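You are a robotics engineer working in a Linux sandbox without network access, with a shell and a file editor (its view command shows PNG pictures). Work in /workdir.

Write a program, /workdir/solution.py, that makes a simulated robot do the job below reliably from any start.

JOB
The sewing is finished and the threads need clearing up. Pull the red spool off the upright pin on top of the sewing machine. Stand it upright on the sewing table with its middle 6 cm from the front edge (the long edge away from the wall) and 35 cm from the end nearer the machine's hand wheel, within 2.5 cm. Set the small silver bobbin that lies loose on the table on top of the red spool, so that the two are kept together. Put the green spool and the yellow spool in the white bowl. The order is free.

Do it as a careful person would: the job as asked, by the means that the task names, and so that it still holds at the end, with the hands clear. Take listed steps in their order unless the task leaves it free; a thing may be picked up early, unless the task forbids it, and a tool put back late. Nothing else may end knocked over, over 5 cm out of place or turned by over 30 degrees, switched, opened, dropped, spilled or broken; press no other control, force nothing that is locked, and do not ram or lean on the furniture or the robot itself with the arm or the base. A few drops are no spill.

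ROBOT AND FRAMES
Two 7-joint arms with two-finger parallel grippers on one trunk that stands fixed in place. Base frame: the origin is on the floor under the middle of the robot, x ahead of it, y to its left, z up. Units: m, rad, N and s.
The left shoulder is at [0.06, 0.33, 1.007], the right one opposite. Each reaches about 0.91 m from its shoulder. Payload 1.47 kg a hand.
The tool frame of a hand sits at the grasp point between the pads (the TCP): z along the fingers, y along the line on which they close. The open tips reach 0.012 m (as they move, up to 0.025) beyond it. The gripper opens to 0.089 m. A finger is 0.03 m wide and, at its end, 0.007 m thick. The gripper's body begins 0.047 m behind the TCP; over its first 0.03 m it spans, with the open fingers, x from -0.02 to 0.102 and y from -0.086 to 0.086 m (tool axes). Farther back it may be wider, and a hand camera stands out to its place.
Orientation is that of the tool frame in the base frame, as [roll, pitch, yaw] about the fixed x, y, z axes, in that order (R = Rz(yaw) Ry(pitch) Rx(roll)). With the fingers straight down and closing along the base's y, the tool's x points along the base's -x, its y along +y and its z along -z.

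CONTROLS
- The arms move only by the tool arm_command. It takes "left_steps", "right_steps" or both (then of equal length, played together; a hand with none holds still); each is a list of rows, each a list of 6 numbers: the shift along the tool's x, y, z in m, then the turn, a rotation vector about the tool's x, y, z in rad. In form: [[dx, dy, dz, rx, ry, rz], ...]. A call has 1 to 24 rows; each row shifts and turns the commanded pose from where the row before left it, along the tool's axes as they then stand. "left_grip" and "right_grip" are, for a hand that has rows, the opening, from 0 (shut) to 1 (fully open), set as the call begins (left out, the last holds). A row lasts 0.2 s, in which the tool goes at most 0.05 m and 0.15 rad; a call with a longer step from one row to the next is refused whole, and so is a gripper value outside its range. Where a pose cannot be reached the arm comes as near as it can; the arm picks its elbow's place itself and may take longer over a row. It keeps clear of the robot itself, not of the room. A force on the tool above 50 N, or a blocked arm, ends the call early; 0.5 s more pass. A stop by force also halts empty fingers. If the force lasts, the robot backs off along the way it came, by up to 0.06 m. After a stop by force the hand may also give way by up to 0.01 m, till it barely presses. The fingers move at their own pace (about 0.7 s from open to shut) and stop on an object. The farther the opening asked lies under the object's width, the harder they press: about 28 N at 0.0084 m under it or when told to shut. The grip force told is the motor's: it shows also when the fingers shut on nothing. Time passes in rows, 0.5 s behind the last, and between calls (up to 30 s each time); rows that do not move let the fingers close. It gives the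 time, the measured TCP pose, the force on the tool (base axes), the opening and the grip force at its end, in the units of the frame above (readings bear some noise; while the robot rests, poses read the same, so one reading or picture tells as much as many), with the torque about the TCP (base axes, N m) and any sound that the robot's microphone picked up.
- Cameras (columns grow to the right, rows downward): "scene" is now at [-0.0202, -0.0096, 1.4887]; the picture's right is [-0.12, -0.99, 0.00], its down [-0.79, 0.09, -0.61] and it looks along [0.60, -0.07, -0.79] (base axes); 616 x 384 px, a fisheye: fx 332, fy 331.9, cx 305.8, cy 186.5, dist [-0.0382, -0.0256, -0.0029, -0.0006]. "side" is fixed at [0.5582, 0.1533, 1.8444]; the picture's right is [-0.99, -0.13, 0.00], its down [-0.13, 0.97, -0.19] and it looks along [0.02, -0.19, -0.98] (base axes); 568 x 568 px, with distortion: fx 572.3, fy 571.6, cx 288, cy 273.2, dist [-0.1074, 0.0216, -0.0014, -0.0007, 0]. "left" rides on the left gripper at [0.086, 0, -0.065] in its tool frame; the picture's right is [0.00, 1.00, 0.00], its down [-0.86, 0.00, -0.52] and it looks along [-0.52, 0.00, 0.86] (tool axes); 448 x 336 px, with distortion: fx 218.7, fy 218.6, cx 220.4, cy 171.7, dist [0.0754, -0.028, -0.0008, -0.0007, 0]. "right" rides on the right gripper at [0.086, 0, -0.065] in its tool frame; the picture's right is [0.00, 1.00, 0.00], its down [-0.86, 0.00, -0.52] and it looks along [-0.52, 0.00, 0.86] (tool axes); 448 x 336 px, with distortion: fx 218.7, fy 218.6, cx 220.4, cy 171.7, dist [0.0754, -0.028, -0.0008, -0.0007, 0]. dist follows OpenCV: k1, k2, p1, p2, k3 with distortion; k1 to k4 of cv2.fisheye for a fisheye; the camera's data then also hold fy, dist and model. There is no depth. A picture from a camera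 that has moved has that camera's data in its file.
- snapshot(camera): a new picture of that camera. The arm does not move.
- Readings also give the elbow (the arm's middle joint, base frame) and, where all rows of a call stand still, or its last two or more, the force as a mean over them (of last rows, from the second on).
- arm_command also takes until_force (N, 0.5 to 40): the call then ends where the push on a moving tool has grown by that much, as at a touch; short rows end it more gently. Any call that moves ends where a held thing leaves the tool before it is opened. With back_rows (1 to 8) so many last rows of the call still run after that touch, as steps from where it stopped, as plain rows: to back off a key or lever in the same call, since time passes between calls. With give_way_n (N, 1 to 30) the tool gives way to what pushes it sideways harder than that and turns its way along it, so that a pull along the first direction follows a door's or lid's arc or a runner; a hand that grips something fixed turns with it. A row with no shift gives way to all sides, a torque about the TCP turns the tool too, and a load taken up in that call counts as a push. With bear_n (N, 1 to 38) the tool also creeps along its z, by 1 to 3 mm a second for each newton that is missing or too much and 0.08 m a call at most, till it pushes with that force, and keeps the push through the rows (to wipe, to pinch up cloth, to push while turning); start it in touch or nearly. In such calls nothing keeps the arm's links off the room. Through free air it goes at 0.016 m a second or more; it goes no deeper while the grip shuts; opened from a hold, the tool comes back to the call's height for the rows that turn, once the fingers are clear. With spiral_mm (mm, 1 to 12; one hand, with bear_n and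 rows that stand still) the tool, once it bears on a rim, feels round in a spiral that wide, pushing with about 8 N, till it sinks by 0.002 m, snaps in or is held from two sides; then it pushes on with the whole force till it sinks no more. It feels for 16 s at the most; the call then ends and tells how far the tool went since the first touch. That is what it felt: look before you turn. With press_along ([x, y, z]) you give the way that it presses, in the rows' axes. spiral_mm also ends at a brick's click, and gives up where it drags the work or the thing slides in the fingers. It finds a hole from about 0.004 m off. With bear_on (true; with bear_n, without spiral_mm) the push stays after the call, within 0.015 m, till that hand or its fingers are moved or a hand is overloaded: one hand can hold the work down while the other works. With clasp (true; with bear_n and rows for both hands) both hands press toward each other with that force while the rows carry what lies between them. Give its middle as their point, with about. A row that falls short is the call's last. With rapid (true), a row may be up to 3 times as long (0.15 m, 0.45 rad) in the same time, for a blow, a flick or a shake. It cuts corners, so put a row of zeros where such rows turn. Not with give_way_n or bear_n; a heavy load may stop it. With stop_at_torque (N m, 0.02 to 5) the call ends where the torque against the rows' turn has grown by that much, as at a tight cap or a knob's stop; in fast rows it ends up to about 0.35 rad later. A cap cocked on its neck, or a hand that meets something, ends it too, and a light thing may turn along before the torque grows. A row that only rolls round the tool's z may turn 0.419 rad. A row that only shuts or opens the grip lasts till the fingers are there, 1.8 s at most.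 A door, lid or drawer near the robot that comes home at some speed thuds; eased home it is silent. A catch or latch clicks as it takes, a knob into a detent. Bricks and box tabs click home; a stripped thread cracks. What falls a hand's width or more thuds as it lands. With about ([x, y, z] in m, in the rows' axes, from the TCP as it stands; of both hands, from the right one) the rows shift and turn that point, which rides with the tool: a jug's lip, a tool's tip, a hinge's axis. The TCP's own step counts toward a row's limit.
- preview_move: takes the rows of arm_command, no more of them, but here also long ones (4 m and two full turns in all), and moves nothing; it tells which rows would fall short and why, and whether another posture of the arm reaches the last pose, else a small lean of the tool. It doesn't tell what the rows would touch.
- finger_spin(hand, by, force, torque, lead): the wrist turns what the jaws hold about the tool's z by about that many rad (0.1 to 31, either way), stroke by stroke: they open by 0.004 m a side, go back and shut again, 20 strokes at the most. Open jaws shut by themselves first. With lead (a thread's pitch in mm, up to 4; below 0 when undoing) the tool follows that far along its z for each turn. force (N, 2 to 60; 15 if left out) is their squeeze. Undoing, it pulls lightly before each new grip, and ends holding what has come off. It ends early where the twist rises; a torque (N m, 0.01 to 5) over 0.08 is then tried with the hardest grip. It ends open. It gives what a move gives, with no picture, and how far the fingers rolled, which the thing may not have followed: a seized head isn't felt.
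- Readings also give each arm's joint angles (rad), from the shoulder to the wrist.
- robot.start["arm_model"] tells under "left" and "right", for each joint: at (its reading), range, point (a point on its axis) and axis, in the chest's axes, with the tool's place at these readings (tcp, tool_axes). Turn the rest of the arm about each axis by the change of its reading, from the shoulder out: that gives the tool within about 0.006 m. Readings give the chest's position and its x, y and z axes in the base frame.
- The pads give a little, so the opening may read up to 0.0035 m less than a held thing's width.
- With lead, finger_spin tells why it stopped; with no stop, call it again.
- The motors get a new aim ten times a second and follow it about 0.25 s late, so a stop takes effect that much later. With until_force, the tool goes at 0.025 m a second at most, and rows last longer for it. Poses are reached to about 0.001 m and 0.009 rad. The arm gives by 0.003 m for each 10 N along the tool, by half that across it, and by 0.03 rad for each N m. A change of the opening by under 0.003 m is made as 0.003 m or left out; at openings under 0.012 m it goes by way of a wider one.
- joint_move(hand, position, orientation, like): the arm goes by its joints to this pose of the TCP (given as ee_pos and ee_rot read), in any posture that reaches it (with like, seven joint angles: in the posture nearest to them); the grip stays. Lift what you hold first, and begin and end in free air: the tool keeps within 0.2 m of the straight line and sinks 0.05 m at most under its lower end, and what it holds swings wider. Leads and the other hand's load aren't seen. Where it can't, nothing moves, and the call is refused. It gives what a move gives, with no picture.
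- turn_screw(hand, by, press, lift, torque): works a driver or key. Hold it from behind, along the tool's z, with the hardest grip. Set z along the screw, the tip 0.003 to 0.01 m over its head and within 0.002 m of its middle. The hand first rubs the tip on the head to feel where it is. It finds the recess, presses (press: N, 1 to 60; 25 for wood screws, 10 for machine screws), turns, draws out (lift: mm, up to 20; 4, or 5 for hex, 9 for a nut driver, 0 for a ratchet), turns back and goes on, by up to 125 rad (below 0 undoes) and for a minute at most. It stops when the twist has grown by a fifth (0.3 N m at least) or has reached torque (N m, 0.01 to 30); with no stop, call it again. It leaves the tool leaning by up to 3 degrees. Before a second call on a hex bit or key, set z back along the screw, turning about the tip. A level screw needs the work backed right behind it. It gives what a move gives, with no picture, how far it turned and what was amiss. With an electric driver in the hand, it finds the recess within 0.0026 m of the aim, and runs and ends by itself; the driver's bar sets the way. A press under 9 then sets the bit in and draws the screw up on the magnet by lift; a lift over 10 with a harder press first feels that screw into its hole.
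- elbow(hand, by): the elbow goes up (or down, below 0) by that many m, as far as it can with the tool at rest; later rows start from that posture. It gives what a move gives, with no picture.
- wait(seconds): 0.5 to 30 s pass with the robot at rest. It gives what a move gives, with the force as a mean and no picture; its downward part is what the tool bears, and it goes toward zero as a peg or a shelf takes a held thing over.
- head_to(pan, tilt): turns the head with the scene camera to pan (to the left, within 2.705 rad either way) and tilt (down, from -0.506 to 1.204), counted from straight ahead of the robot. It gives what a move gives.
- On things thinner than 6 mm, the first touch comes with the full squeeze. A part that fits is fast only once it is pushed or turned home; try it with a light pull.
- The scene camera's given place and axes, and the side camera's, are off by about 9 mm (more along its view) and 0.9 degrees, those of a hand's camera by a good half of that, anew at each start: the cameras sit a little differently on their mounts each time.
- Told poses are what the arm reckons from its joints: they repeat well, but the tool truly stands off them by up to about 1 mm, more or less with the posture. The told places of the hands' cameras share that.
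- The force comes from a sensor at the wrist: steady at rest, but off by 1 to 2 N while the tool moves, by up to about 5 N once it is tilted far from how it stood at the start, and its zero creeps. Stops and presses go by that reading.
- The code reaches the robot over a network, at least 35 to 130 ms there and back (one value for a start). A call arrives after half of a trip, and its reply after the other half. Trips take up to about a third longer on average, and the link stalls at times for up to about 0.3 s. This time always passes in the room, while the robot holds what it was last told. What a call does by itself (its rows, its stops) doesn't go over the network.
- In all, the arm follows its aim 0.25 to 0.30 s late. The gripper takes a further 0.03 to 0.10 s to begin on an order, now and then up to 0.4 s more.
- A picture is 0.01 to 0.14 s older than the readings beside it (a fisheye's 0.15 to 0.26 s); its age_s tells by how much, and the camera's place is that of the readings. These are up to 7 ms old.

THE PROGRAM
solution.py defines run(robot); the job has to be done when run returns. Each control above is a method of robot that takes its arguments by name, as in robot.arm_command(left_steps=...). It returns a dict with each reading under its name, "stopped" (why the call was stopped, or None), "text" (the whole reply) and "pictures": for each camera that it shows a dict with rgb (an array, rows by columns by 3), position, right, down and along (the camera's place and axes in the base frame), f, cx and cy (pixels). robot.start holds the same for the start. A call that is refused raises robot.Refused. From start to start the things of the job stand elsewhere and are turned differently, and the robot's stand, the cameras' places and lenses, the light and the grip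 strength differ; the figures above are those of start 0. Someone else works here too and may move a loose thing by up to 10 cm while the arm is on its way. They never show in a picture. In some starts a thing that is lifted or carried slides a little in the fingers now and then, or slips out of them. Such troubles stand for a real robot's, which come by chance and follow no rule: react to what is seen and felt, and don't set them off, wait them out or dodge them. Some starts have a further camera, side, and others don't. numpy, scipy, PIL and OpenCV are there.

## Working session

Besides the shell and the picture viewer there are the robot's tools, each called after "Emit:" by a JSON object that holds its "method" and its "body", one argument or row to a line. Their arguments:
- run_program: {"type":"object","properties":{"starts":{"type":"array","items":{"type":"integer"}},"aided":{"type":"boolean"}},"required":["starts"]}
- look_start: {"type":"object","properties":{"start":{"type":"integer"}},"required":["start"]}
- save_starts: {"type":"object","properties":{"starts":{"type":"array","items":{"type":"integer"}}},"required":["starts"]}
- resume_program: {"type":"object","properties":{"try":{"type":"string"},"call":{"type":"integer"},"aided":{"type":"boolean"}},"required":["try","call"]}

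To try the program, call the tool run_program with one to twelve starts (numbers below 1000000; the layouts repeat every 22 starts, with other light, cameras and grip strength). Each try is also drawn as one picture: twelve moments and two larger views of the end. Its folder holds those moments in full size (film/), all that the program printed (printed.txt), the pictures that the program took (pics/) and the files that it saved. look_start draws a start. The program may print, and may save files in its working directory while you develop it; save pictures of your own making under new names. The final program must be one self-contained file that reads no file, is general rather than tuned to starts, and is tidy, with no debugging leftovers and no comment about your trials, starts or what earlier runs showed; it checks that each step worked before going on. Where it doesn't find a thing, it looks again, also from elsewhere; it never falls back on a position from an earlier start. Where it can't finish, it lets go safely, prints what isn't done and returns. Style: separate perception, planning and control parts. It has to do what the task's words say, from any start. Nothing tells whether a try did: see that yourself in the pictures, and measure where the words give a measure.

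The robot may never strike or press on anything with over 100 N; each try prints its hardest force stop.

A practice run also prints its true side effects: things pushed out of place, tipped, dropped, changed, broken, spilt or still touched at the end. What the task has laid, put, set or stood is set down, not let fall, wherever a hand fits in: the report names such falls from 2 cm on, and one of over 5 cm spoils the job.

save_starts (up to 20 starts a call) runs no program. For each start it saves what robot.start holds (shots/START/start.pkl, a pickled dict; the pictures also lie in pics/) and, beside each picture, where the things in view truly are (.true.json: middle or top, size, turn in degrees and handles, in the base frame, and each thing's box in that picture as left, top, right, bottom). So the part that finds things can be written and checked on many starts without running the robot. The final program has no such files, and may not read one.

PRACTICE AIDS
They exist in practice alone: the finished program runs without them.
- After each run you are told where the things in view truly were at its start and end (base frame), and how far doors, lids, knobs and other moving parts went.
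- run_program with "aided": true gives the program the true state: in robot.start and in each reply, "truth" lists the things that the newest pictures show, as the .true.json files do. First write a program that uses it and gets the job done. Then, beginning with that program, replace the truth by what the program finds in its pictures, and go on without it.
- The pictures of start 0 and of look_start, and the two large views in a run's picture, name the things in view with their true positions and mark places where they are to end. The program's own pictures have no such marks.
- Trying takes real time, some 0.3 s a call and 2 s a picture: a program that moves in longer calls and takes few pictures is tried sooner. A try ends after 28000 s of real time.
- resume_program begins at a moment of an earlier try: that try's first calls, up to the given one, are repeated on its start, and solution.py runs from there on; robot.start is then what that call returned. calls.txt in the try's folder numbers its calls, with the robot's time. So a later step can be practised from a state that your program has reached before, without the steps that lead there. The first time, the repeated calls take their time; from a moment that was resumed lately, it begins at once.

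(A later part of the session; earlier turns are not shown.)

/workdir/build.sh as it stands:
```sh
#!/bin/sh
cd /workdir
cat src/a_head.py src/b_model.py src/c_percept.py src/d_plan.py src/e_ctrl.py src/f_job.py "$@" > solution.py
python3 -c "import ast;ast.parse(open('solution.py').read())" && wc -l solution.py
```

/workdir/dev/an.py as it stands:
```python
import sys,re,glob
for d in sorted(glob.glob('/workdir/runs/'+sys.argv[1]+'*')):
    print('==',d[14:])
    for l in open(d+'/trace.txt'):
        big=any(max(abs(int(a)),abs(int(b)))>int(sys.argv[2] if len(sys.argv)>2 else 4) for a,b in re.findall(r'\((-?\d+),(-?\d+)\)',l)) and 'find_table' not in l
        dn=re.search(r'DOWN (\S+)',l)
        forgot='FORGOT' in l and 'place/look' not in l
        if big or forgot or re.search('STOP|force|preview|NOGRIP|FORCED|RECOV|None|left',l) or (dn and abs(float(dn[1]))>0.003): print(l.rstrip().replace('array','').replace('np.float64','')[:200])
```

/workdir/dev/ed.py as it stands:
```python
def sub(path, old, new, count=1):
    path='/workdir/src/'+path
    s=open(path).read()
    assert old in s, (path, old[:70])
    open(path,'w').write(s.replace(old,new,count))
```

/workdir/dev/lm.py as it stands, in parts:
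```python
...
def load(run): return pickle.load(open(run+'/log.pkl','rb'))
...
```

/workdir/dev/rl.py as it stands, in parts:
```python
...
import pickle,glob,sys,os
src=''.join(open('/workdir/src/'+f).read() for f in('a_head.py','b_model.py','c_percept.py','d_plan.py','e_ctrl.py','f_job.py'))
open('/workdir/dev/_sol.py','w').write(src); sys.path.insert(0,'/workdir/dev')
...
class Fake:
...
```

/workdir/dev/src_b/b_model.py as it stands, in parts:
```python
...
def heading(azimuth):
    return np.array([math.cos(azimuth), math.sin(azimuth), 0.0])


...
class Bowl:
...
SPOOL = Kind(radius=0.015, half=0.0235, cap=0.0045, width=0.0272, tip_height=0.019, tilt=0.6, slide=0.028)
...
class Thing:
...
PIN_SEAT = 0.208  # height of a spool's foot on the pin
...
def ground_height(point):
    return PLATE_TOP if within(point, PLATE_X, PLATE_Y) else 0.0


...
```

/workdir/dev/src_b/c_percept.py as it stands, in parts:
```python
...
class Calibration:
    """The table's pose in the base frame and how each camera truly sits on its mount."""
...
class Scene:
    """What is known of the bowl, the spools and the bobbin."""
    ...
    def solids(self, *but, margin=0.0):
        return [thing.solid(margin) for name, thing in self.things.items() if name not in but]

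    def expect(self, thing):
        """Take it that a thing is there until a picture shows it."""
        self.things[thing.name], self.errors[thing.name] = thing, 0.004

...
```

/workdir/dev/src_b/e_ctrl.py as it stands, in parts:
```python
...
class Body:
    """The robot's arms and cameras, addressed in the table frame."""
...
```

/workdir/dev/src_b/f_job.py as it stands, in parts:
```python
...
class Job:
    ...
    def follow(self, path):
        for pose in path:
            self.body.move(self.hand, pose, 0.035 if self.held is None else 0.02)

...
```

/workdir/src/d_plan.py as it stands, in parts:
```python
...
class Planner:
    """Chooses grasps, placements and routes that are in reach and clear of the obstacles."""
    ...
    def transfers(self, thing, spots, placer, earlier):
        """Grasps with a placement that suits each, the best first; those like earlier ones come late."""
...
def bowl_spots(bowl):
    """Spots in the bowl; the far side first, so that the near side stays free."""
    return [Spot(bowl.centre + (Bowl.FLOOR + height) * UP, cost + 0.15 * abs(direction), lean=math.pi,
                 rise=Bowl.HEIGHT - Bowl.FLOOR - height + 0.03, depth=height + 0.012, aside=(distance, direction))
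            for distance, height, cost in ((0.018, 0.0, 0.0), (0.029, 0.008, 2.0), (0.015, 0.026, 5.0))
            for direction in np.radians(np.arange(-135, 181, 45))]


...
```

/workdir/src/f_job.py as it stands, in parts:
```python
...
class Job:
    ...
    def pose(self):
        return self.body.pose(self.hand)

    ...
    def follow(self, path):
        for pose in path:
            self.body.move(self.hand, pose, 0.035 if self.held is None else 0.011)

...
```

Emit:
{"method": "run_program", "body": {
  "starts": [2242,2223,2225,1006,1020,1023,1035,1103],
  "aided": true
}}

```text
start 2242: the program ran to its end; ended at 223 s after 179 calls; force stops 0; side effects: none; picture: runs/033_start2242/film.png
truly, at the start (base frame, m): thread spool middle [0.765, 0.06, 0.991], turned 0.0 degrees; sewing table middle [0.765, 0.17, 0.378], turned -90.0 degrees; bobbin middle [0.79, -0.237, 0.766], turned 4.0 degrees; thread spool middle [0.668, -0.103, 0.783], turned -88.0 degrees; batter bowl middle [0.591, 0.261, 0.794], turned -46.0 degrees; thread spool middle [0.705, -0.263, 0.783], turned -16.0 degrees
truly, at the end (base frame, m): thread spool middle [0.585, 0.041, 0.783], turned 7.0 degrees; sewing table middle [0.765, 0.17, 0.378], turned -90.0 degrees; bobbin middle [0.585, 0.041, 0.813], turned 31.0 degrees; thread spool middle [0.603, 0.274, 0.802], turned -60.0 degrees; batter bowl middle [0.591, 0.261, 0.794], turned -46.0 degrees; thread spool middle [0.581, 0.249, 0.802], turned 20.0 degrees; cloth patch middle [0.668, 0.528, 0.761], its own corners [[0.587, 0.609, 0.761], [0.588, 0.451, 0.761], [0.745, 0.449, 0.763], [0.744, 0.607, 0.761]], 100% lying open; top do key middle [0.684, 0.715, 0.915], slid to -0.0 (shut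 0.0, open 0.007)
truly, parts that move: top do key slides from 0 (shut) to 7 (open) mm: -0 at the start, -0 to -0 on the way, -0 at the end; sewing machine wheel turns from 0 (shut) to 360 (open) degrees: 0 at the start, 0 to 0 on the way, 0 at the end; upper right sewing drawer slides from 0 (shut) to 281 (open) mm: 0 at the start, 0 to 0 on the way, 0 at the end; bottom right notions cabinet drawer slides from 0 (shut) to 125 (open) mm: 0 at the start, 0 to 0 on the way, 0 at the end; third right notions cabinet drawer slides from 0 (shut) to 125 (open) mm: 0 at the start, 0 to 0 on the way, 0 at the end; bottom third notions cabinet drawer slides from 0 (shut) to 125 (open) mm: 0 at the start, 0 to 0 on the way, 0 at the end; lower right sewing drawer slides from 0 (shut) to 281 (open) mm: 0 at the start, 0 to 0 on the way, 0 at the end; presser foot lever slides from 0 (shut) to 20 (open) mm: 0 at the start, 0 to 0 on the way, 0 at the end
Done.

start 2223: the program ran to its end; ended at 240 s after 194 calls; force stops 0; side effects: none; picture: runs/033_start2223/film.png
truly, at the start (base frame, m): thread spool middle [0.765, 0.01, 0.991], turned 0.0 degrees; sewing table middle [0.765, 0.12, 0.378], turned -90.0 degrees; bobbin middle [0.576, -0.149, 0.766], turned -169.0 degrees; thread spool middle [0.646, -0.176, 0.783], turned -118.0 degrees; batter bowl middle [0.584, 0.24, 0.794], turned 96.0 degrees; thread spool middle [0.769, -0.303, 0.783], turned -22.0 degrees
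truly, at the end (base frame, m): thread spool middle [0.586, -0.011, 0.783], turned 5.0 degrees; sewing table middle [0.765, 0.12, 0.378], turned -90.0 degrees; bobbin middle [0.585, -0.01, 0.813], turned -157.0 degrees; thread spool middle [0.596, 0.254, 0.802], turned -104.0 degrees; batter bowl middle [0.584, 0.24, 0.794], turned 96.0 degrees; thread spool middle [0.572, 0.228, 0.802], turned 18.0 degrees; top do key middle [0.684, 0.665, 0.915], slid to -0.0 (shut 0.0, open 0.007); cloth patch middle [0.668, 0.478, 0.761], its own corners [[0.587, 0.559, 0.761], [0.588, 0.401, 0.761], [0.745, 0.399, 0.763], [0.744, 0.557, 0.761]], 100% lying open; high si key middle [0.684, 0.69, 0.915], slid to -0.0 (shut 0.0, open 0.007); high la key middle [0.684, 0.715, 0.915], slid to -0.0 (shut 0.0, open 0.007); high sol key middle [0.684, 0.74, 0.915], slid to -0.0 (shut 0.0, open 0.007)
truly, parts that move: top do key slides from 0 (shut) to 7 (open) mm: -0 at the start, -0 to -0 on the way, -0 at the end; high si key slides from 0 (shut) to 7 (open) mm: -0 at the start, -0 to -0 on the way, -0 at the end; high la key slides from 0 (shut) to 7 (open) mm: -0 at the start, -0 to -0 on the way, -0 at the end; high sol key slides from 0 (shut) to 7 (open) mm: -0 at the start, -0 to -0 on the way, -0 at the end; sewing machine wheel turns from 0 (shut) to 360 (open) degrees: 0 at the start, 0 to 0 on the way, 0 at the end; upper right sewing drawer slides from 0 (shut) to 281 (open) mm: 0 at the start, 0 to 0 on the way, 0 at the end; bottom right notions cabinet drawer slides from 0 (shut) to 125 (open) mm: 0 at the start, 0 to 0 on the way, 0 at the end; third right notions cabinet drawer slides from 0 (shut) to 125 (open) mm: 0 at the start, 0 to 0 on the way, 0 at the end
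Done.

start 2225: the program ran to its end; ended at 223 s after 199 calls; force stops 0; side effects: none; picture: runs/033_start2225/film.png
truly, at the start (base frame, m): thread spool middle [0.765, 0.06, 0.991], turned 0.0 degrees; sewing table middle [0.765, 0.17, 0.378], turned -90.0 degrees; bobbin middle [0.662, 0.062, 0.766], turned 78.0 degrees; thread spool middle [0.706, -0.221, 0.783], turned 37.0 degrees; batter bowl middle [0.607, 0.248, 0.794], turned 88.0 degrees; thread spool middle [0.692, -0.127, 0.783], turned -23.0 degrees
truly, at the end (base frame, m): thread spool middle [0.585, 0.041, 0.783], turned 6.0 degrees; sewing table middle [0.765, 0.17, 0.378], turned -90.0 degrees; bobbin middle [0.585, 0.041, 0.813], turned 91.0 degrees; thread spool middle [0.595, 0.235, 0.802], turned 67.0 degrees; batter bowl middle [0.607, 0.248, 0.794], turned 88.0 degrees; thread spool middle [0.62, 0.261, 0.802], turned 4.0 degrees; cloth patch middle [0.668, 0.528, 0.761], its own corners [[0.587, 0.609, 0.761], [0.588, 0.451, 0.761], [0.745, 0.449, 0.763], [0.744, 0.607, 0.761]], 100% lying open
truly, parts that move: top do key slides from 0 (shut) to 7 (open) mm: -0 at the start, -0 to -0 on the way, -0 at the end; sewing machine wheel turns from 0 (shut) to 360 (open) degrees: 0 at the start, 0 to 0 on the way, 0 at the end; upper right sewing drawer slides from 0 (shut) to 281 (open) mm: 0 at the start, 0 to 0 on the way, 0 at the end; bottom right notions cabinet drawer slides from 0 (shut) to 125 (open) mm: 0 at the start, 0 to 0 on the way, 0 at the end; third right notions cabinet drawer slides from 0 (shut) to 125 (open) mm: 0 at the start, 0 to 0 on the way, 0 at the end; bottom third notions cabinet drawer slides from 0 (shut) to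 125 (open) mm: 0 at the start, 0 to 0 on the way, 0 at the end; lower right sewing drawer slides from 0 (shut) to 281 (open) mm: 0 at the start, 0 to 0 on the way, 0 at the end; presser foot lever slides from 0 (shut) to 20 (open) mm: 0 at the start, 0 to 0 on the way, 0 at the end
Done.

start 1006: the program ran to its end; ended at 332 s after 280 calls; force stops 0; side effects: none; picture: runs/033_start1006/film.png
truly, at the start (base frame, m): thread spool middle [0.765, 0.01, 0.991], turned 0.0 degrees; sewing table middle [0.765, 0.12, 0.378], turned -90.0 degrees; bobbin middle [0.629, -0.035, 0.766], turned -168.0 degrees; thread spool middle [0.745, -0.141, 0.783], turned -82.0 degrees; batter bowl middle [0.618, 0.289, 0.794], turned 77.0 degrees; thread spool middle [0.792, -0.332, 0.783], turned 162.0 degrees
truly, at the end (base frame, m): thread spool middle [0.585, -0.013, 0.783], turned 5.0 degrees; sewing table middle [0.765, 0.12, 0.378], turned -90.0 degrees; bobbin middle [0.585, -0.014, 0.813], turned -129.0 degrees; thread spool middle [0.622, 0.298, 0.804], turned -80.0 degrees; batter bowl middle [0.618, 0.289, 0.794], turned 77.0 degrees; thread spool middle [0.629, 0.271, 0.806], turned -178.0 degrees; top do key middle [0.684, 0.665, 0.915], slid to -0.0 (shut 0.0, open 0.007); cloth patch middle [0.668, 0.478, 0.761], its own corners [[0.587, 0.559, 0.761], [0.588, 0.401, 0.761], [0.745, 0.399, 0.763], [0.744, 0.557, 0.761]], 100% lying open
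truly, parts that move: top do key slides from 0 (shut) to 7 (open) mm: -0 at the start, -0 to -0 on the way, -0 at the end; high si key slides from 0 (shut) to 7 (open) mm: -0 at the start, -0 to -0 on the way, -0 at the end; high la key slides from 0 (shut) to 7 (open) mm: -0 at the start, -0 to -0 on the way, -0 at the end; high sol key slides from 0 (shut) to 7 (open) mm: -0 at the start, -0 to -0 on the way, -0 at the end; sewing machine wheel turns from 0 (shut) to 360 (open) degrees: 0 at the start, 0 to 0 on the way, 0 at the end; upper right sewing drawer slides from 0 (shut) to 281 (open) mm: 0 at the start, 0 to 0 on the way, 0 at the end; bottom right notions cabinet drawer slides from 0 (shut) to 125 (open) mm: 0 at the start, 0 to 0 on the way, 0 at the end; third right notions cabinet drawer slides from 0 (shut) to 125 (open) mm: 0 at the start, 0 to 0 on the way, 0 at the end
Starting over: the load slipped out of the right hand.
Starting over: the load slipped out of the left hand.
Done.

start 1020: the program ran to its end; ended at 271 s after 240 calls; force stops 0; side effects: none; picture: runs/033_start1020/film.png
truly, at the start (base frame, m): thread spool middle [0.815, 0.11, 0.991], turned 0.0 degrees; sewing table middle [0.815, 0.22, 0.378], turned -90.0 degrees; bobbin middle [0.586, -0.187, 0.766], turned 115.0 degrees; thread spool middle [0.789, -0.161, 0.783], turned -37.0 degrees; batter bowl middle [0.631, 0.216, 0.794], turned 176.0 degrees; thread spool middle [0.819, -0.062, 0.783], turned 4.0 degrees
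truly, at the end (base frame, m): thread spool middle [0.635, 0.091, 0.783], turned 14.0 degrees; sewing table middle [0.815, 0.22, 0.378], turned -90.0 degrees; bobbin middle [0.635, 0.091, 0.813], turned 136.0 degrees; thread spool middle [0.644, 0.228, 0.804], turned -7.0 degrees; batter bowl middle [0.631, 0.216, 0.794], turned 176.0 degrees; thread spool middle [0.62, 0.206, 0.802], turned -132.0 degrees
truly, parts that move: sewing machine wheel turns from 0 (shut) to 360 (open) degrees: 0 at the start, 0 to 0 on the way, 0 at the end; upper right sewing drawer slides from 0 (shut) to 281 (open) mm: 0 at the start, 0 to 0 on the way, 0 at the end; bottom right notions cabinet drawer slides from 0 (shut) to 125 (open) mm: 0 at the start, 0 to 0 on the way, 0 at the end; third right notions cabinet drawer slides from 0 (shut) to 125 (open) mm: 0 at the start, 0 to 0 on the way, 0 at the end; bottom third notions cabinet drawer slides from 0 (shut) to 125 (open) mm: 0 at the start, 0 to 0 on the way, 0 at the end; lower right sewing drawer slides from 0 (shut) to 281 (open) mm: 0 at the start, 0 to 0 on the way, 0 at the end; presser foot lever slides from 0 (shut) to 20 (open) mm: 0 at the start, 0 to 0 on the way, 0 at the end; needle bar slides from 0 (shut) to 21 (open) mm: 0 at the start, 0 to 0 on the way, 0 at the end
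Starting over: the right hand fell short of its pose.
While recovering: the load slipped out of the right hand.
Done.

start 1023: the program ran to its end; ended at 289 s after 243 calls; force stops 0; side effects: none; picture: runs/033_start1023/film.png
truly, at the start (base frame, m): thread spool middle [0.765, 0.06, 0.991], turned 0.0 degrees; sewing table middle [0.765, 0.17, 0.378], turned -90.0 degrees; bobbin middle [0.706, -0.255, 0.766], turned 4.0 degrees; thread spool middle [0.618, 0.107, 0.783], turned 21.0 degrees; batter bowl middle [0.595, 0.283, 0.794], turned 16.0 degrees; thread spool middle [0.74, -0.172, 0.783], turned -1.0 degrees
truly, at the end (base frame, m): thread spool middle [0.584, 0.038, 0.783], turned 8.0 degrees; sewing table middle [0.765, 0.17, 0.378], turned -90.0 degrees; bobbin middle [0.585, 0.036, 0.813], turned -105.0 degrees; thread spool middle [0.612, 0.282, 0.802], turned 38.0 degrees; batter bowl middle [0.594, 0.282, 0.794], turned 16.0 degrees; thread spool middle [0.576, 0.27, 0.806], turned 17.0 degrees; cloth patch middle [0.668, 0.528, 0.761], its own corners [[0.587, 0.609, 0.761], [0.588, 0.451, 0.761], [0.745, 0.449, 0.763], [0.744, 0.607, 0.761]], 100% lying open; needle bar middle [0.765, 0.27, 0.826], slid to 0.0 (shut 0.0, open 0.021)
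truly, parts that move: top do key slides from 0 (shut) to 7 (open) mm: -0 at the start, -0 to -0 on the way, -0 at the end; high si key slides from 0 (shut) to 7 (open) mm: -0 at the start, -0 to -0 on the way, -0 at the end; sewing machine wheel turns from 0 (shut) to 360 (open) degrees: 0 at the start, 0 to 0 on the way, 0 at the end; upper right sewing drawer slides from 0 (shut) to 281 (open) mm: 0 at the start, 0 to 0 on the way, 0 at the end; bottom right notions cabinet drawer slides from 0 (shut) to 125 (open) mm: 0 at the start, 0 to 0 on the way, 0 at the end; third right notions cabinet drawer slides from 0 (shut) to 125 (open) mm: 0 at the start, 0 to 0 on the way, 0 at the end; bottom third notions cabinet drawer slides from 0 (shut) to 125 (open) mm: 0 at the start, 0 to 0 on the way, 0 at the end; lower right sewing drawer slides from 0 (shut) to 281 (open) mm: 0 at the start, 0 to 0 on the way, 0 at the end
Starting over: the load slipped out of the right hand.
Done.

start 1035: the program ran to its end; ended at 235 s after 203 calls; force stops 0; side effects: none; picture: runs/033_start1035/film.png
truly, at the start (base frame, m): thread spool middle [0.765, 0.01, 0.991], turned 0.0 degrees; sewing table middle [0.765, 0.12, 0.378], turned -90.0 degrees; bobbin middle [0.576, -0.149, 0.766], turned -169.0 degrees; thread spool middle [0.646, -0.176, 0.783], turned -118.0 degrees; batter bowl middle [0.584, 0.24, 0.794], turned 96.0 degrees; thread spool middle [0.769, -0.303, 0.783], turned -22.0 degrees
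truly, at the end (base frame, m): thread spool middle [0.584, -0.008, 0.783], turned 6.0 degrees; sewing table middle [0.765, 0.12, 0.378], turned -90.0 degrees; bobbin middle [0.585, -0.007, 0.813], turned -157.0 degrees; thread spool middle [0.601, 0.258, 0.802], turned -16.0 degrees; batter bowl middle [0.584, 0.24, 0.794], turned 96.0 degrees; thread spool middle [0.573, 0.226, 0.805], turned 22.0 degrees; top do key middle [0.684, 0.665, 0.915], slid to -0.0 (shut 0.0, open 0.007); cloth patch middle [0.668, 0.478, 0.761], its own corners [[0.587, 0.559, 0.761], [0.588, 0.401, 0.761], [0.745, 0.399, 0.763], [0.744, 0.557, 0.761]], 100% lying open; high si key middle [0.684, 0.69, 0.915], slid to -0.0 (shut 0.0, open 0.007)
truly, parts that move: top do key slides from 0 (shut) to 7 (open) mm: -0 at the start, -0 to -0 on the way, -0 at the end; high si key slides from 0 (shut) to 7 (open) mm: -0 at the start, -0 to -0 on the way, -0 at the end; high la key slides from 0 (shut) to 7 (open) mm: -0 at the start, -0 to -0 on the way, -0 at the end; sewing machine wheel turns from 0 (shut) to 360 (open) degrees: 0 at the start, 0 to 0 on the way, 0 at the end; upper right sewing drawer slides from 0 (shut) to 281 (open) mm: 0 at the start, 0 to 0 on the way, 0 at the end; bottom right notions cabinet drawer slides from 0 (shut) to 125 (open) mm: 0 at the start, 0 to 0 on the way, 0 at the end; third right notions cabinet drawer slides from 0 (shut) to 125 (open) mm: 0 at the start, 0 to 0 on the way, 0 at the end; bottom third notions cabinet drawer slides from 0 (shut) to 125 (open) mm: 0 at the start, 0 to 0 on the way, 0 at the end
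Starting over: the load slipped out of the right hand.
Done.

start 1103: the program ran to its end; ended at 268 s after 236 calls; force stops 0; side effects: none; picture: runs/033_start1103/film.png
truly, at the start (base frame, m): thread spool middle [0.765, 0.06, 0.991], turned 0.0 degrees; sewing table middle [0.765, 0.17, 0.378], turned -90.0 degrees; bobbin middle [0.662, 0.062, 0.766], turned 78.0 degrees; thread spool middle [0.706, -0.221, 0.783], turned 37.0 degrees; batter bowl middle [0.607, 0.248, 0.794], turned 88.0 degrees; thread spool middle [0.692, -0.127, 0.783], turned -23.0 degrees
truly, at the end (base frame, m): thread spool middle [0.586, 0.04, 0.783], turned 7.0 degrees; sewing table middle [0.765, 0.17, 0.378], turned -90.0 degrees; bobbin middle [0.586, 0.039, 0.813], turned 90.0 degrees; thread spool middle [0.59, 0.245, 0.793], turned 8.0 degrees; batter bowl middle [0.603, 0.249, 0.794], turned 91.0 degrees; thread spool middle [0.616, 0.261, 0.802], turned 7.0 degrees; cloth patch middle [0.668, 0.528, 0.761], its own corners [[0.587, 0.609, 0.761], [0.588, 0.451, 0.761], [0.745, 0.449, 0.763], [0.744, 0.607, 0.761]], 100% lying open; needle bar middle [0.765, 0.27, 0.826], slid to 0.0 (shut 0.0, open 0.021)
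truly, parts that move: top do key slides from 0 (shut) to 7 (open) mm: -0 at the start, -0 to -0 on the way, -0 at the end; high si key slides from 0 (shut) to 7 (open) mm: -0 at the start, -0 to -0 on the way, -0 at the end; sewing machine wheel turns from 0 (shut) to 360 (open) degrees: 0 at the start, 0 to 0 on the way, 0 at the end; upper right sewing drawer slides from 0 (shut) to 281 (open) mm: 0 at the start, 0 to 0 on the way, 0 at the end; bottom right notions cabinet drawer slides from 0 (shut) to 125 (open) mm: 0 at the start, 0 to 0 on the way, 0 at the end; third right notions cabinet drawer slides from 0 (shut) to 125 (open) mm: 0 at the start, 0 to 0 on the way, 0 at the end; bottom third notions cabinet drawer slides from 0 (shut) to 125 (open) mm: 0 at the start, 0 to 0 on the way, 0 at the end; second right notions cabinet drawer slides from 0 (shut) to 125 (open) mm: 0 at the start, 0 to 0 on the way, 0 at the end
Starting over: the load slipped out of the right hand.
Done.
```

```bash
cd /workdir && python3 dev/slips.py 033; python3 dev/an.py 033 6 | cut -c1-220; grep -h "route" runs/033_start2242/trace.txt | sed 's/array//g' | cut -c1-220
```

```text
033_start1006 yellow place/go/follow at [-0.138  0.063] bottom 0.017 v 0.05 az/tilt [33. 38.] end [-0.166  0.057  0.014]
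033_start1006 yellow place/go/follow at [-0.145  0.091] bottom 0.036 v 0.05 az/tilt [-52.  53.] end [-0.159  0.066  0.014]
033_start1020 yellow de/place/go/follow at [-0.168 -0.099] bottom 0.024 v 0.05 az/tilt [30. 53.] end [-0.169 -0.096  0.014]
033_start1023 bobbin place/go/follow at [-0.081 -0.266] bottom 0.018 v 0.05 az/tilt [11. 40.] end [-0.079 -0.302  0.005]
033_start1035 green place/go/follow at [-0.128 -0.039] bottom 0.018 v 0.05 az/tilt [32. 48.] end [-0.175 -0.085  0.014]
033_start1103 green place/go/follow at [-0.137 -0.03 ] bottom 0.040 v 0.05 az/tilt [35. 32.] end [-0.145 -0.02   0.016]
== 033_start1006
 111.7    STOP place/go/follow stopped in row 13 (right hand): the held thing left the tool; the commanded pose is now the measured one
 119.5 RECOVERED
 153.5 left choose_grasp/use/survey bow gre yel bob cpu 0.3
 153.5 left choose_grasp/use/survey bow gre yel cpu 0.3
 153.5 left choose_grasp/use/survey yel bob cpu 0.1
 153.5 left choose_grasp/use/survey gre yel[-0.164  0.052  0.014][-0.652  0.758  0.   ] bob cpu 0.2
 160.0 GRASP yellow ('left', ([-0.18 ,  0.074,  0.027]), ([-52.,  64.]), (2.31)) cpu 16.4
 165.4 left pick/close_in/check_on/look yel(-1,5) bob(-1,6) cpu 0.1
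 169.5 left pick/check_on/look yel(-1,5) bob(-1,6) cpu 0.1
 174.2    STOP place/go/follow stopped in row 5 (left hand): the held thing left the tool; the commanded pose is now the measured one
 178.1 left recover/look yel[-0.16   0.065  0.014][ 0.605 -0.796  0.   ](1,1) bob(-1,6) cpu 0.1
 184.8 RECOVERED
 184.8 GRASP yellow ('left', ([-0.174,  0.082,  0.027]), ([-53.,  64.]), (2.33)) cpu 16.8
 206.1 left pick/close_in/check_on/look yel[-0.158  0.06   0.014][-0.613  0.79   0.   ](-1,6) bob(-1,6) cpu 0.2
 210.3 left pick/check_on/look yel(-1,6) bob(-1,6) cpu 0.2
 220.0 left place/look bow(-3,3) gre(-3,3) yellow:FORGOT cpu 0.2
 222.1 left place/check_on/look bow(-3,3) cpu 0.2
 230.6 DOWN 0.0039
 233.3 left place/release/check_on/look yel[-0.138  0.26   0.033][-0.856  0.516  0.   ](-2,3) cpu 0.3
 237.0 scene overview bow(-3,3) gre(-4,7) red(-1,1) cpu 0.2
 273.7 DOWN 0.0042
 281.6 scene overview bow(-3,3) gre(-4,7) red(-1,0) cpu 0.2
 311.2 scene overview bow(-3,3) gre(-4,7) red(-1,0) cpu 0.2
 320.3 scene inspect/overview bow(-3,3) gre(-4,7) red(2,2) cpu 0.2
 325.1 right inspect/search/look bow[-0.151  0.281  0.   ](0,0) gre(-4,7) yel(-2,3) cpu 0.3
== 033_start1020
  71.6 DOWN 0.0037
 100.3    force place/go/follow [2.4, -5.9, 7.8]
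 102.3    STOP recover/set_aside/place/go/follow stopped in row 6 (right hand): the held thing left the tool; the commanded pose is now the measured one
 109.8 RECOVERED
 151.3 DOWN 0.0055
 160.4 scene overview bow(-3,-2) gre(2,1) yel[-0.209  0.091  0.042](14,4) red(-3,-2) cpu 0.2
 179.0 left choose_grasp/use/survey bow gre cpu 0.2
 179.0 left choose_grasp/use/survey bow gre cpu 0.2
 179.0 left choose_grasp/use/survey bow gre yel[-0.188  0.087  0.042] cpu 0.3
 179.0 left choose_grasp/use/survey bow gre cpu 0.2
 184.4 GRASP red ('left', ([-0.008,  0.001,  0.251]), ([-6., 64.]), (2.74)) cpu 2.1
 189.2 left pick/close_in/check_on/look red(1,-1) cpu 0.1
 195.0 left pick/check_on/look red(0,0) cpu 0.1
 206.9 left place/look bow(1,0) yel[-0.199  0.087  0.033][0.383 0.924 0.   ](4,8) red:FORGOT cpu 0.3
 216.3 left place/release/check_on/look bow(1,0) gre(2,2) yel(4,8) red[-0.18  -0.02   0.024](0,0) cpu 0.3
 221.9 scene overview bow(1,0) gre(2,2) yel(4,8) red(0,0) cpu 0.2
 248.5 right place/look bow(1,0) gre(2,2) yel[-0.194  0.086  0.042](-1,9) red(0,-1) bobbin:FORGOT cpu 0.3
== 033_start1023
  59.2 left choose_grasp/use/survey bow gre cpu 0.2
  59.2 left choose_grasp/use/survey bow cpu 0.1
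  59.2 left choose_grasp/use/survey gre cpu 0.1
  59.2 left choose_grasp/use/survey gre cpu 0.2
  65.7 GRASP green ('left', ([-0.154,  0.05 ,  0.047]), ([-22.,  48.]), (1.08)) cpu 7.9
  70.0 left pick/close_in/check_on/look gre(0,1) cpu 0.2
  74.5 left pick/check_on/look gre(0,1) cpu 0.1
  83.8 left place/look bow(-1,1) green:FORGOT cpu 0.1
  86.2 left place/check_on/look  cpu 0.1
  97.6 left place/release/check_on/look gre[-0.153  0.222  0.042](0,0) cpu 0.2
 197.4 DOWN 0.0037
 221.1    STOP place/go/follow stopped in row 6 (right hand): the held thing left the tool; the commanded pose is now the measured one
 225.2 right recover/look bobbin:FORGOT cpu 0.4
 229.1 RECOVERED
== 033_start1035
  50.0    STOP place/go/follow stopped in row 14 (right hand): the held thing left the tool; the commanded pose is now the measured one
  59.3 scene recover/overview bow(4,2) gre[-0.183 -0.088  0.014][0.924 0.383 0.   ](8,4) yel(2,2) red(0,0) cpu 0.2
  59.3 RECOVERED
 103.5 DOWN -0.0034
 141.1 right place/look bow(-1,2) gre(4,7) yellow:FORGOT cpu 0.2
 143.3 right place/look bow(-1,2) gre(4,8) cpu 0.2
 157.2 right place/release/check_on/look bow(-2,2) gre(4,8) yel[-0.191  0.215  0.045](0,3) cpu 0.3
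 163.5 scene overview bow(-2,2) gre(4,8) yel(0,3) red(2,0) cpu 0.2
 169.2 right pick/close_in/check_on/look gre(4,8) red[ 0.001 -0.002  0.231](0,4) cpu 0.2
 199.5 scene overview bow(-2,2) gre(4,8) yel(0,3) red(-1,4) cpu 0.2
 224.9 scene overview bow(-2,2) gre(4,8) yel(0,3) red(0,3) cpu 0.2
 232.5 scene inspect/overview bow(-2,2) gre(4,8) yel(0,3) red(2,5) cpu 0.2
== 033_start1103
  69.2 DOWN 0.0049
  98.4    STOP place/go/follow stopped in row 5 (right hand): the held thing left the tool; the commanded pose is now the measured one
 107.6 RECOVERED
 137.9 left choose_grasp/use/survey bow gre[-0.145 -0.022  0.014][-0.24   0.971  0.   ] yel bob cpu 0.2
 137.9 left choose_grasp/use/survey bow yel cpu 0.2
 137.9 left choose_grasp/use/survey gre bob cpu 0.1
 137.9 left choose_grasp/use/survey bow gre bob cpu 0.3
 143.9 GRASP green ('left', ([-0.151, -0.02 ,  0.035]), ([17., 40.]), (2.96)) cpu 12.8
 149.1 left pick/close_in/check_on/look gre(1,-1) bob(0,1) cpu 0.1
 153.8 left pick/check_on/look gre(1,1) bob(0,2) cpu 0.1
 163.3 left place/look bow(-1,2) green:FORGOT yel(0,1) bob(0,2) cpu 0.2
 165.3 left place/check_on/look bow(-1,2) bob(0,2) cpu 0.2
 176.0 DOWN -0.0254
 178.5 left place/release/check_on/look bow(-5,3) gre[-0.176  0.187  0.033][ 0.149 -0.989  0.   ](0,-1) yel[-0.15   0.2    0.042](1,2) bob(0,2) cpu 0.2
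 235.8    STOP pick/close_in stopped in row 12 (right hand): the force on the tool changed by as much as was asked; the commanded pose now lies on th
== 033_start2223
  97.8 scene overview bow(-3,-1) gre(-3,-1) yel(-5,2) red(-8,-1) cpu 0.2
 151.9 scene overview bow(-2,-1) yel(-2,-2) red(-8,-1) cpu 0.2
 183.2 DOWN 0.0063
== 033_start2225
== 033_start2242
  51.5   route [([-0.12 , -0.14 ,  0.063]), ([-0.14 ,  0.   ,  0.063]), ([-0.14,  0.07,  0.15]), ([-0.197,  0.178,  0.15 ])] cpu 0.2
  98.4   route [([-0.14 , -0.21 ,  0.066]), ([-0.165, -0.14 ,  0.066]), ([-0.14 ,  0.   ,  0.066]), ([-0.14 ,  0.07 ,  0.153]), ([-0.214,  0.154,  0.153])] cpu 0.5
 148.4   route [([-0.053, -0.032,  0.299]), ([-0.14 ,  0.   ,  0.076]), ([-0.221, -0.049,  0.076])] cpu 0.2
 184.8   route [([-0.12 , -0.21 ,  0.048]), ([-0.14 , -0.14 ,  0.048]), ([-0.217, -0.046,  0.102])] cpu 0.1
```

```bash
cd /workdir && sed 's/array//g; s/np.float64//g' runs/033_start1020/trace.txt | cut -c1-220 | sed -n 6,40p; python3 - <<'E'
import sys; sys.path.insert(0,'dev')
from rl import *
L=pickle.load(open('runs/033_start1020/log.pkl','rb'))
cal=Calibration(); cal.table,cal.mounts=L[-1][3]['state']['table'],L[-1][3]['state']['mounts']
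b=Body(Fake(L[0][3]),cal)
for n,tag,k,o in L[1:]:
    if n=='arm_command' and 85<o['time']<104:
        b.readings=o; p=b.pose('right')
        print(o['time'],tag,len(k['right_steps']),p[:3],np.degrees(p[3:]).round(),o['right_contact_force'],o['right_moment'],o['right_gripper_width'],o['right_joint angles'],o['right_elbow'],o['state']['held'] and o['state']['held'][1:])
        if 99<o['time']<101: print(o['text'][:600])
E
```

```text
  25.8 right use/survey bow yel cpu 0.3
  33.2 GRASP green ('right', ([-0.036, -0.274,  0.045]), ([13., 56.]), (0.21)) cpu 2.7
  37.1   route [([-0.074, -0.283,  0.121]), ([-0.074, -0.283,  0.091])] cpu 0.0
  40.8 right pick/close_in/check_on/look gre(0,-1) yel(0,-1) cpu 0.2
  45.2 right pick/check_on/look gre(0,-1) yel(0,-1) cpu 0.2
  48.0 PLACE [-0.177  0.112  0.063] [44. 56.] 1.83 held [-0.013  0.     0.018] cpu 0.2
  48.0   route [([-0.12 , -0.14 ,  0.064]), ([-0.14 , -0.07 ,  0.064]), ([-0.14,  0.  ,  0.15]), ([-0.206,  0.084,  0.15 ])] cpu 0.2
  60.9 right place/look bow(-3,-2) green:FORGOT cpu 0.1
  60.9 PLACE [-0.174  0.114  0.063] [44. 56.] 1.97 held [-0.013  0.     0.018] cpu 0.2
  62.9 right place/check_on/look  cpu 0.1
  71.6 DOWN 0.0037
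  74.3 right place/release/check_on/look bow(-3,-2) gre[-0.174  0.116  0.042](2,1) cpu 0.2
  80.6 scene overview bow(-3,-2) gre(2,1) yel(0,-1) red(-3,-2) cpu 0.2
  80.6 GRASP yellow ('right', ([-0.005, -0.176,  0.045]), ([19., 56.]), (1.15)) cpu 0.9
  85.9 right pick/close_in/check_on/look yel(0,-1) cpu 0.2
  91.3 right pick/check_on/look  cpu 0.1
  93.7 PLACE [-0.201  0.088  0.077] [44. 26.] 6.35 held [-0.012 -0.     0.019] cpu 0.1
  93.7   route [([-0.109, -0.211,  0.063]), ([-0.14 , -0.07 ,  0.063]), ([-0.165,  0.   ,  0.156]), ([-0.23 ,  0.061,  0.156])] cpu 0.2
 100.3    force place/go/follow [2.4, -5.9, 7.8]
 100.3 PLACE [-0.143 -0.095  0.044] [29. 56.] 0.06 held [-0.012 -0.     0.019] cpu 0.3
 102.3    STOP recover/set_aside/place/go/follow stopped in row 6 (right hand): the held thing left the tool; the commanded pose is now the measured one
 106.1 right recover/look bow(-3,-2) gre(2,1) yel[-0.17  -0.095  0.014][-0.805 -0.593  0.   ](1,-1) cpu 0.3
 109.8 scene recover/overview bow(-3,-2) gre(2,1) yel(1,-1) red(-3,-2) cpu 0.2
 109.8 RECOVERED
 109.8 GRASP yellow ('right', ([-0.173, -0.097,  0.031]), ([36., 32.]), (0.24)) cpu 13.8
 128.7 right pick/close_in/check_on/look yel(0,-2) cpu 0.2
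 132.9 right pick/check_on/look yel(2,0) cpu 0.1
 135.1 PLACE [-0.198  0.091  0.083] [44. 60.] 9.42 held [-0.008  0.     0.014] cpu 0.1
 135.1   route [([-0.14 , -0.07 ,  0.099]), ([-0.227,  0.063,  0.144])] cpu 0.1
 141.1 right place/look bow(-3,-2) yellow:FORGOT cpu 0.1
 141.1 PLACE [-0.198  0.091  0.083] [44. 60.] 9.42 held [-0.008  0.     0.014] cpu 0.1
 143.8 right place/check_on/look bow(-3,-2) cpu 0.1
 151.3 DOWN 0.0055
 154.1 right place/release/check_on/look bow(-3,-2) yel[-0.193  0.097  0.075][-0.639 -0.605 -0.474] cpu 0.2
 160.4 scene overview bow(-3,-2) gre(2,1) yel[-0.209  0.091  0.042](14,4) red(-3,-2) cpu 0.2
85.9 pick/go/follow 12 [-0.04  -0.189  0.092] [19. 56.] [0.2, -0.2, -0.1] [-0.05, 0.01, 0.04] 0.0467 [0.405, 0.841, -0.126, 1.695, -0.178, -0.38, 0.232] [0.2949, -0.236, 1.1629] None
86.9 pick/close_in 1 [-0.043 -0.187  0.089] [19. 56.] [0.1, -0.1, 0.0] [-0.05, 0.02, 0.04] 0.0467 [0.407, 0.84, -0.122, 1.7, -0.176, -0.375, 0.234] [0.2951, -0.236, 1.164] None
87.9 pick/close_in 1 [-0.042 -0.188  0.09 ] [19. 56.] [0.4, -0.4, -0.1] [-0.01, 0.03, 0.08] 0.0467 [0.408, 0.843, -0.127, 1.698, -0.175, -0.384, 0.232] [0.2952, -0.2359, 1.1628] None
91.3 pick/close_in 13 [-0.005 -0.175  0.043] [19. 56.] [0.2, -0.2, 0.1] [-0.03, 0.04, 0.04] 0.0467 [0.375, 1.058, -0.094, 1.431, -0.173, -0.326, 0.229] [0.323, -0.2319, 1.1049] None
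92.6 pick 1 [-0.005 -0.175  0.043] [20. 56.] [0.3, -0.1, 0.0] [-0.05, 0.03, 0.04] 0.0272 [0.356, 1.059, -0.072, 1.428, -0.19, -0.328, 0.225] [0.325, -0.2351, 1.1051] None
93.7 pick 2 [-0.005 -0.175  0.062] [19. 56.] [0.4, 0.0, -0.1] [-0.04, 0.05, 0.04] 0.0272 [0.387, 1.012, -0.105, 1.457, -0.168, -0.311, 0.225] [0.318, -0.2311, 1.1181] (array([-0.012, -0.   ,  0.019]), array([ 0.826,  0.   , -0.564]))
96.9 place/go/follow 10 [-0.109 -0.211  0.063] [19. 56.] [0.1, -0.1, 1.2] [-0.05, 0.04, 0.04] 0.0256 [0.459, 0.756, -0.168, 2.0, -0.12, -0.586, 0.199] [0.278, -0.2318, 1.1851] (array([-0.012, -0.   ,  0.019]), array([ 0.826,  0.   , -0.564]))
100.3 place/go/follow 14 [-0.136 -0.072  0.067] [31. 42.] [2.4, -5.9, 7.8] [-0.39, -0.1, 0.08] 0.0243 [0.536, 0.728, -0.026, 1.773, -0.183, -0.087, 0.166] [0.2619, -0.2121, 1.191] (array([-0.012, -0.   ,  0.019]), array([ 0.826,  0.   , -0.564]))
time: 100.3
left_ee_pos: [0.4399, 0.41, 1.0997]
left_ee_rot: [3.142, -0.52, 0.0]
left_contact_force: [-2.0, 0.3, -0.2]
left_moment: [-0.06, -0.28, -0.01]
left_gripper_width: 0.0887
left_gripper_force: 0.0
left_joint angles: [-0.199, -0.7, -0.054, 2.456, 0.113, 0.883, -0.298]
left_elbow: [-0.086, 0.303, 1.2649]
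right_ee_pos: [0.6793, 0.0384, 0.8276]
right_ee_rot: [3.121, -0.728, 0.553]
right_contact_force: [2.4, -5.9, 7.8]
right_moment: [-0.39, -0.1, 0.08]
right_gripper_width: 0.0243
right_gripper_force: 27.7
right_joint angles: [0.536, 0.728, -0.026, 1.773, -0.183, -0.087, 0.166]
right_elbow: 
102.3 recover/set_aside/place/go/follow 6 [-0.175 -0.103  0.069] [30. 53.] [0.7, -0.5, 0.3] [-0.01, 0.11, 0.11] 0.0 [0.602, 0.681, -0.115, 2.066, -0.117, -0.534, 0.161] [0.249, -0.208, 1.2019] (array([-0.012, -0.   ,  0.019]), array([ 0.826,  0.   , -0.564]))
103.4 recover 1 [-0.176 -0.103  0.068] [30. 53.] [0.5, -0.4, -0.2] [0.01, 0.03, 0.08] 0.0401 [0.604, 0.681, -0.115, 2.068, -0.115, -0.538, 0.161] [0.2489, -0.2069, 1.202] (array([-0.012, -0.   ,  0.019]), array([ 0.826,  0.   , -0.564]))
```

```bash
cd /workdir && python3 - <<'E'
import sys; sys.path.insert(0,'dev')
from ed import sub
sub('f_job.py','0.035 if self.held is None else 0.011)','0.035 if self.held is None else 0.02)')
E
nproc; cat > dev/lane.py <<'E'
import os; os.environ['OMP_NUM_THREADS']='1'; os.environ['OPENBLAS_NUM_THREADS']='1'
import sys; sys.path.insert(0,'/workdir/dev')
from rl import *
import multiprocessing as mp
def case(a):
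    x,y,d,tx=a
    sh={'right':np.array([0.06-tx,-0.33-0.06,0.247]),'left':np.array([0.06-tx,0.33-0.06,0.247])}
    bowl=Bowl(np.array([-0.165,0.2,0.0])); sc=Scene(); sc.expect(bowl); sc.expect(Thing('red',np.array([0,0,PIN_SEAT+SPOOL.half])))
    th=Thing('green',np.array([x,y,0.014+ground_height((x,y))]),heading(math.radians(d)))
    pl=Planner(sh,sc.solids())
    g=next(pl.transfers(th,bowl_spots(bowl),pl,[]),None)
    return a,(None if g is None else round(g[0].cost+g[1].cost,1))
if __name__=='__main__':
    A=[(x,y,d,0.815) for x in (-0.11,-0.13,-0.16) for y in (-0.16,-0.11,-0.06,0.0,0.05) for d in (0,45,90,135)]
    with mp.Pool(min(8,os.cpu_count())) as P: R=dict(P.map(case,A,1))
    for x in (-0.11,-0.13,-0.16):
        for y in (-0.16,-0.11,-0.06,0.0,0.05): print(x,y,[R[(x,y,d,0.815)] for d in (0,45,90,135)])
E
time python3 dev/lane.py
```

```text
2
-0.11 -0.16 [np.float64(5.9), np.float64(6.6), np.float64(7.3), np.float64(4.4)]
-0.11 -0.11 [np.float64(5.3), np.float64(7.0), np.float64(7.1), np.float64(4.4)]
-0.11 -0.06 [np.float64(5.3), np.float64(6.3), np.float64(6.3), np.float64(4.3)]
-0.11 0.0 [np.float64(5.2), np.float64(6.4), np.float64(6.6), np.float64(4.6)]
-0.11 0.05 [np.float64(5.4), np.float64(6.7), np.float64(7.7), np.float64(5.3)]
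-0.13 -0.16 [np.float64(5.6), np.float64(6.4), np.float64(6.1), np.float64(4.2)]
-0.13 -0.11 [np.float64(5.3), np.float64(5.9), np.float64(6.2), np.float64(4.3)]
-0.13 -0.06 [np.float64(5.3), np.float64(6.1), np.float64(6.0), np.float64(4.3)]
-0.13 0.0 [np.float64(5.1), np.float64(6.2), np.float64(6.5), np.float64(4.4)]
-0.13 0.05 [np.float64(5.1), np.float64(6.3), np.float64(7.6), np.float64(5.2)]
-0.16 -0.16 [np.float64(5.4), np.float64(5.7), np.float64(5.5), np.float64(4.2)]
-0.16 -0.11 [np.float64(5.4), np.float64(5.7), np.float64(5.6), np.float64(4.2)]
-0.16 -0.06 [np.float64(5.2), np.float64(5.9), np.float64(5.7), np.float64(4.3)]
-0.16 0.0 [np.float64(4.9), np.float64(6.1), np.float64(6.0), np.float64(4.3)]
-0.16 0.05 [np.float64(4.8), np.float64(6.2), np.float64(7.3), np.float64(5.5)]
real	4m46.056s
user	8m57.687s
sys	0m19.254s
```

```bash
cd /workdir && ./build.sh && diff dev/final_b.py solution.py; md5sum solution.py; grep -n "open(\|pickle\|truth" solution.py; python3 -m pyflakes solution.py 2>&1 | head; cp solution.py dev/final_c.py
```

```text
1867 solution.py
1176c1176
<         """Poses of a clear way to the goal. A load stays low and over the table where it can."""
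---
>         """Poses of a clear way to the goal. A load stays low and well in from the table's edge where it can."""
1181c1181
<         for point in itertools.product((-0.32, -0.2, -0.16, -0.12), np.arange(-0.35, 0.36, 0.07),
---
>         for point in itertools.product((-0.32, -0.2, -0.165, -0.14, -0.12), np.arange(-0.35, 0.36, 0.07),
1193,1194c1193,1195
<             beyond = np.maximum(TABLE_X[0] + 0.015 - nodes[:, 0], 0)
<             risks += 25 * np.maximum(nodes[:, 2] - low, 0) + 200 * beyond
---
>             inside = nodes[:, 0] - TABLE_X[0]
>             risks += 25 * np.maximum(nodes[:, 2] - low, 0)
>             risks += 30 * np.maximum(0.10 - inside, 0) + 200 * np.maximum(0.015 - inside, 0)
0365dce49ac6c1acdf9f4b0fb7c20a0c  solution.py
python3.13: No module named pyflakes
```

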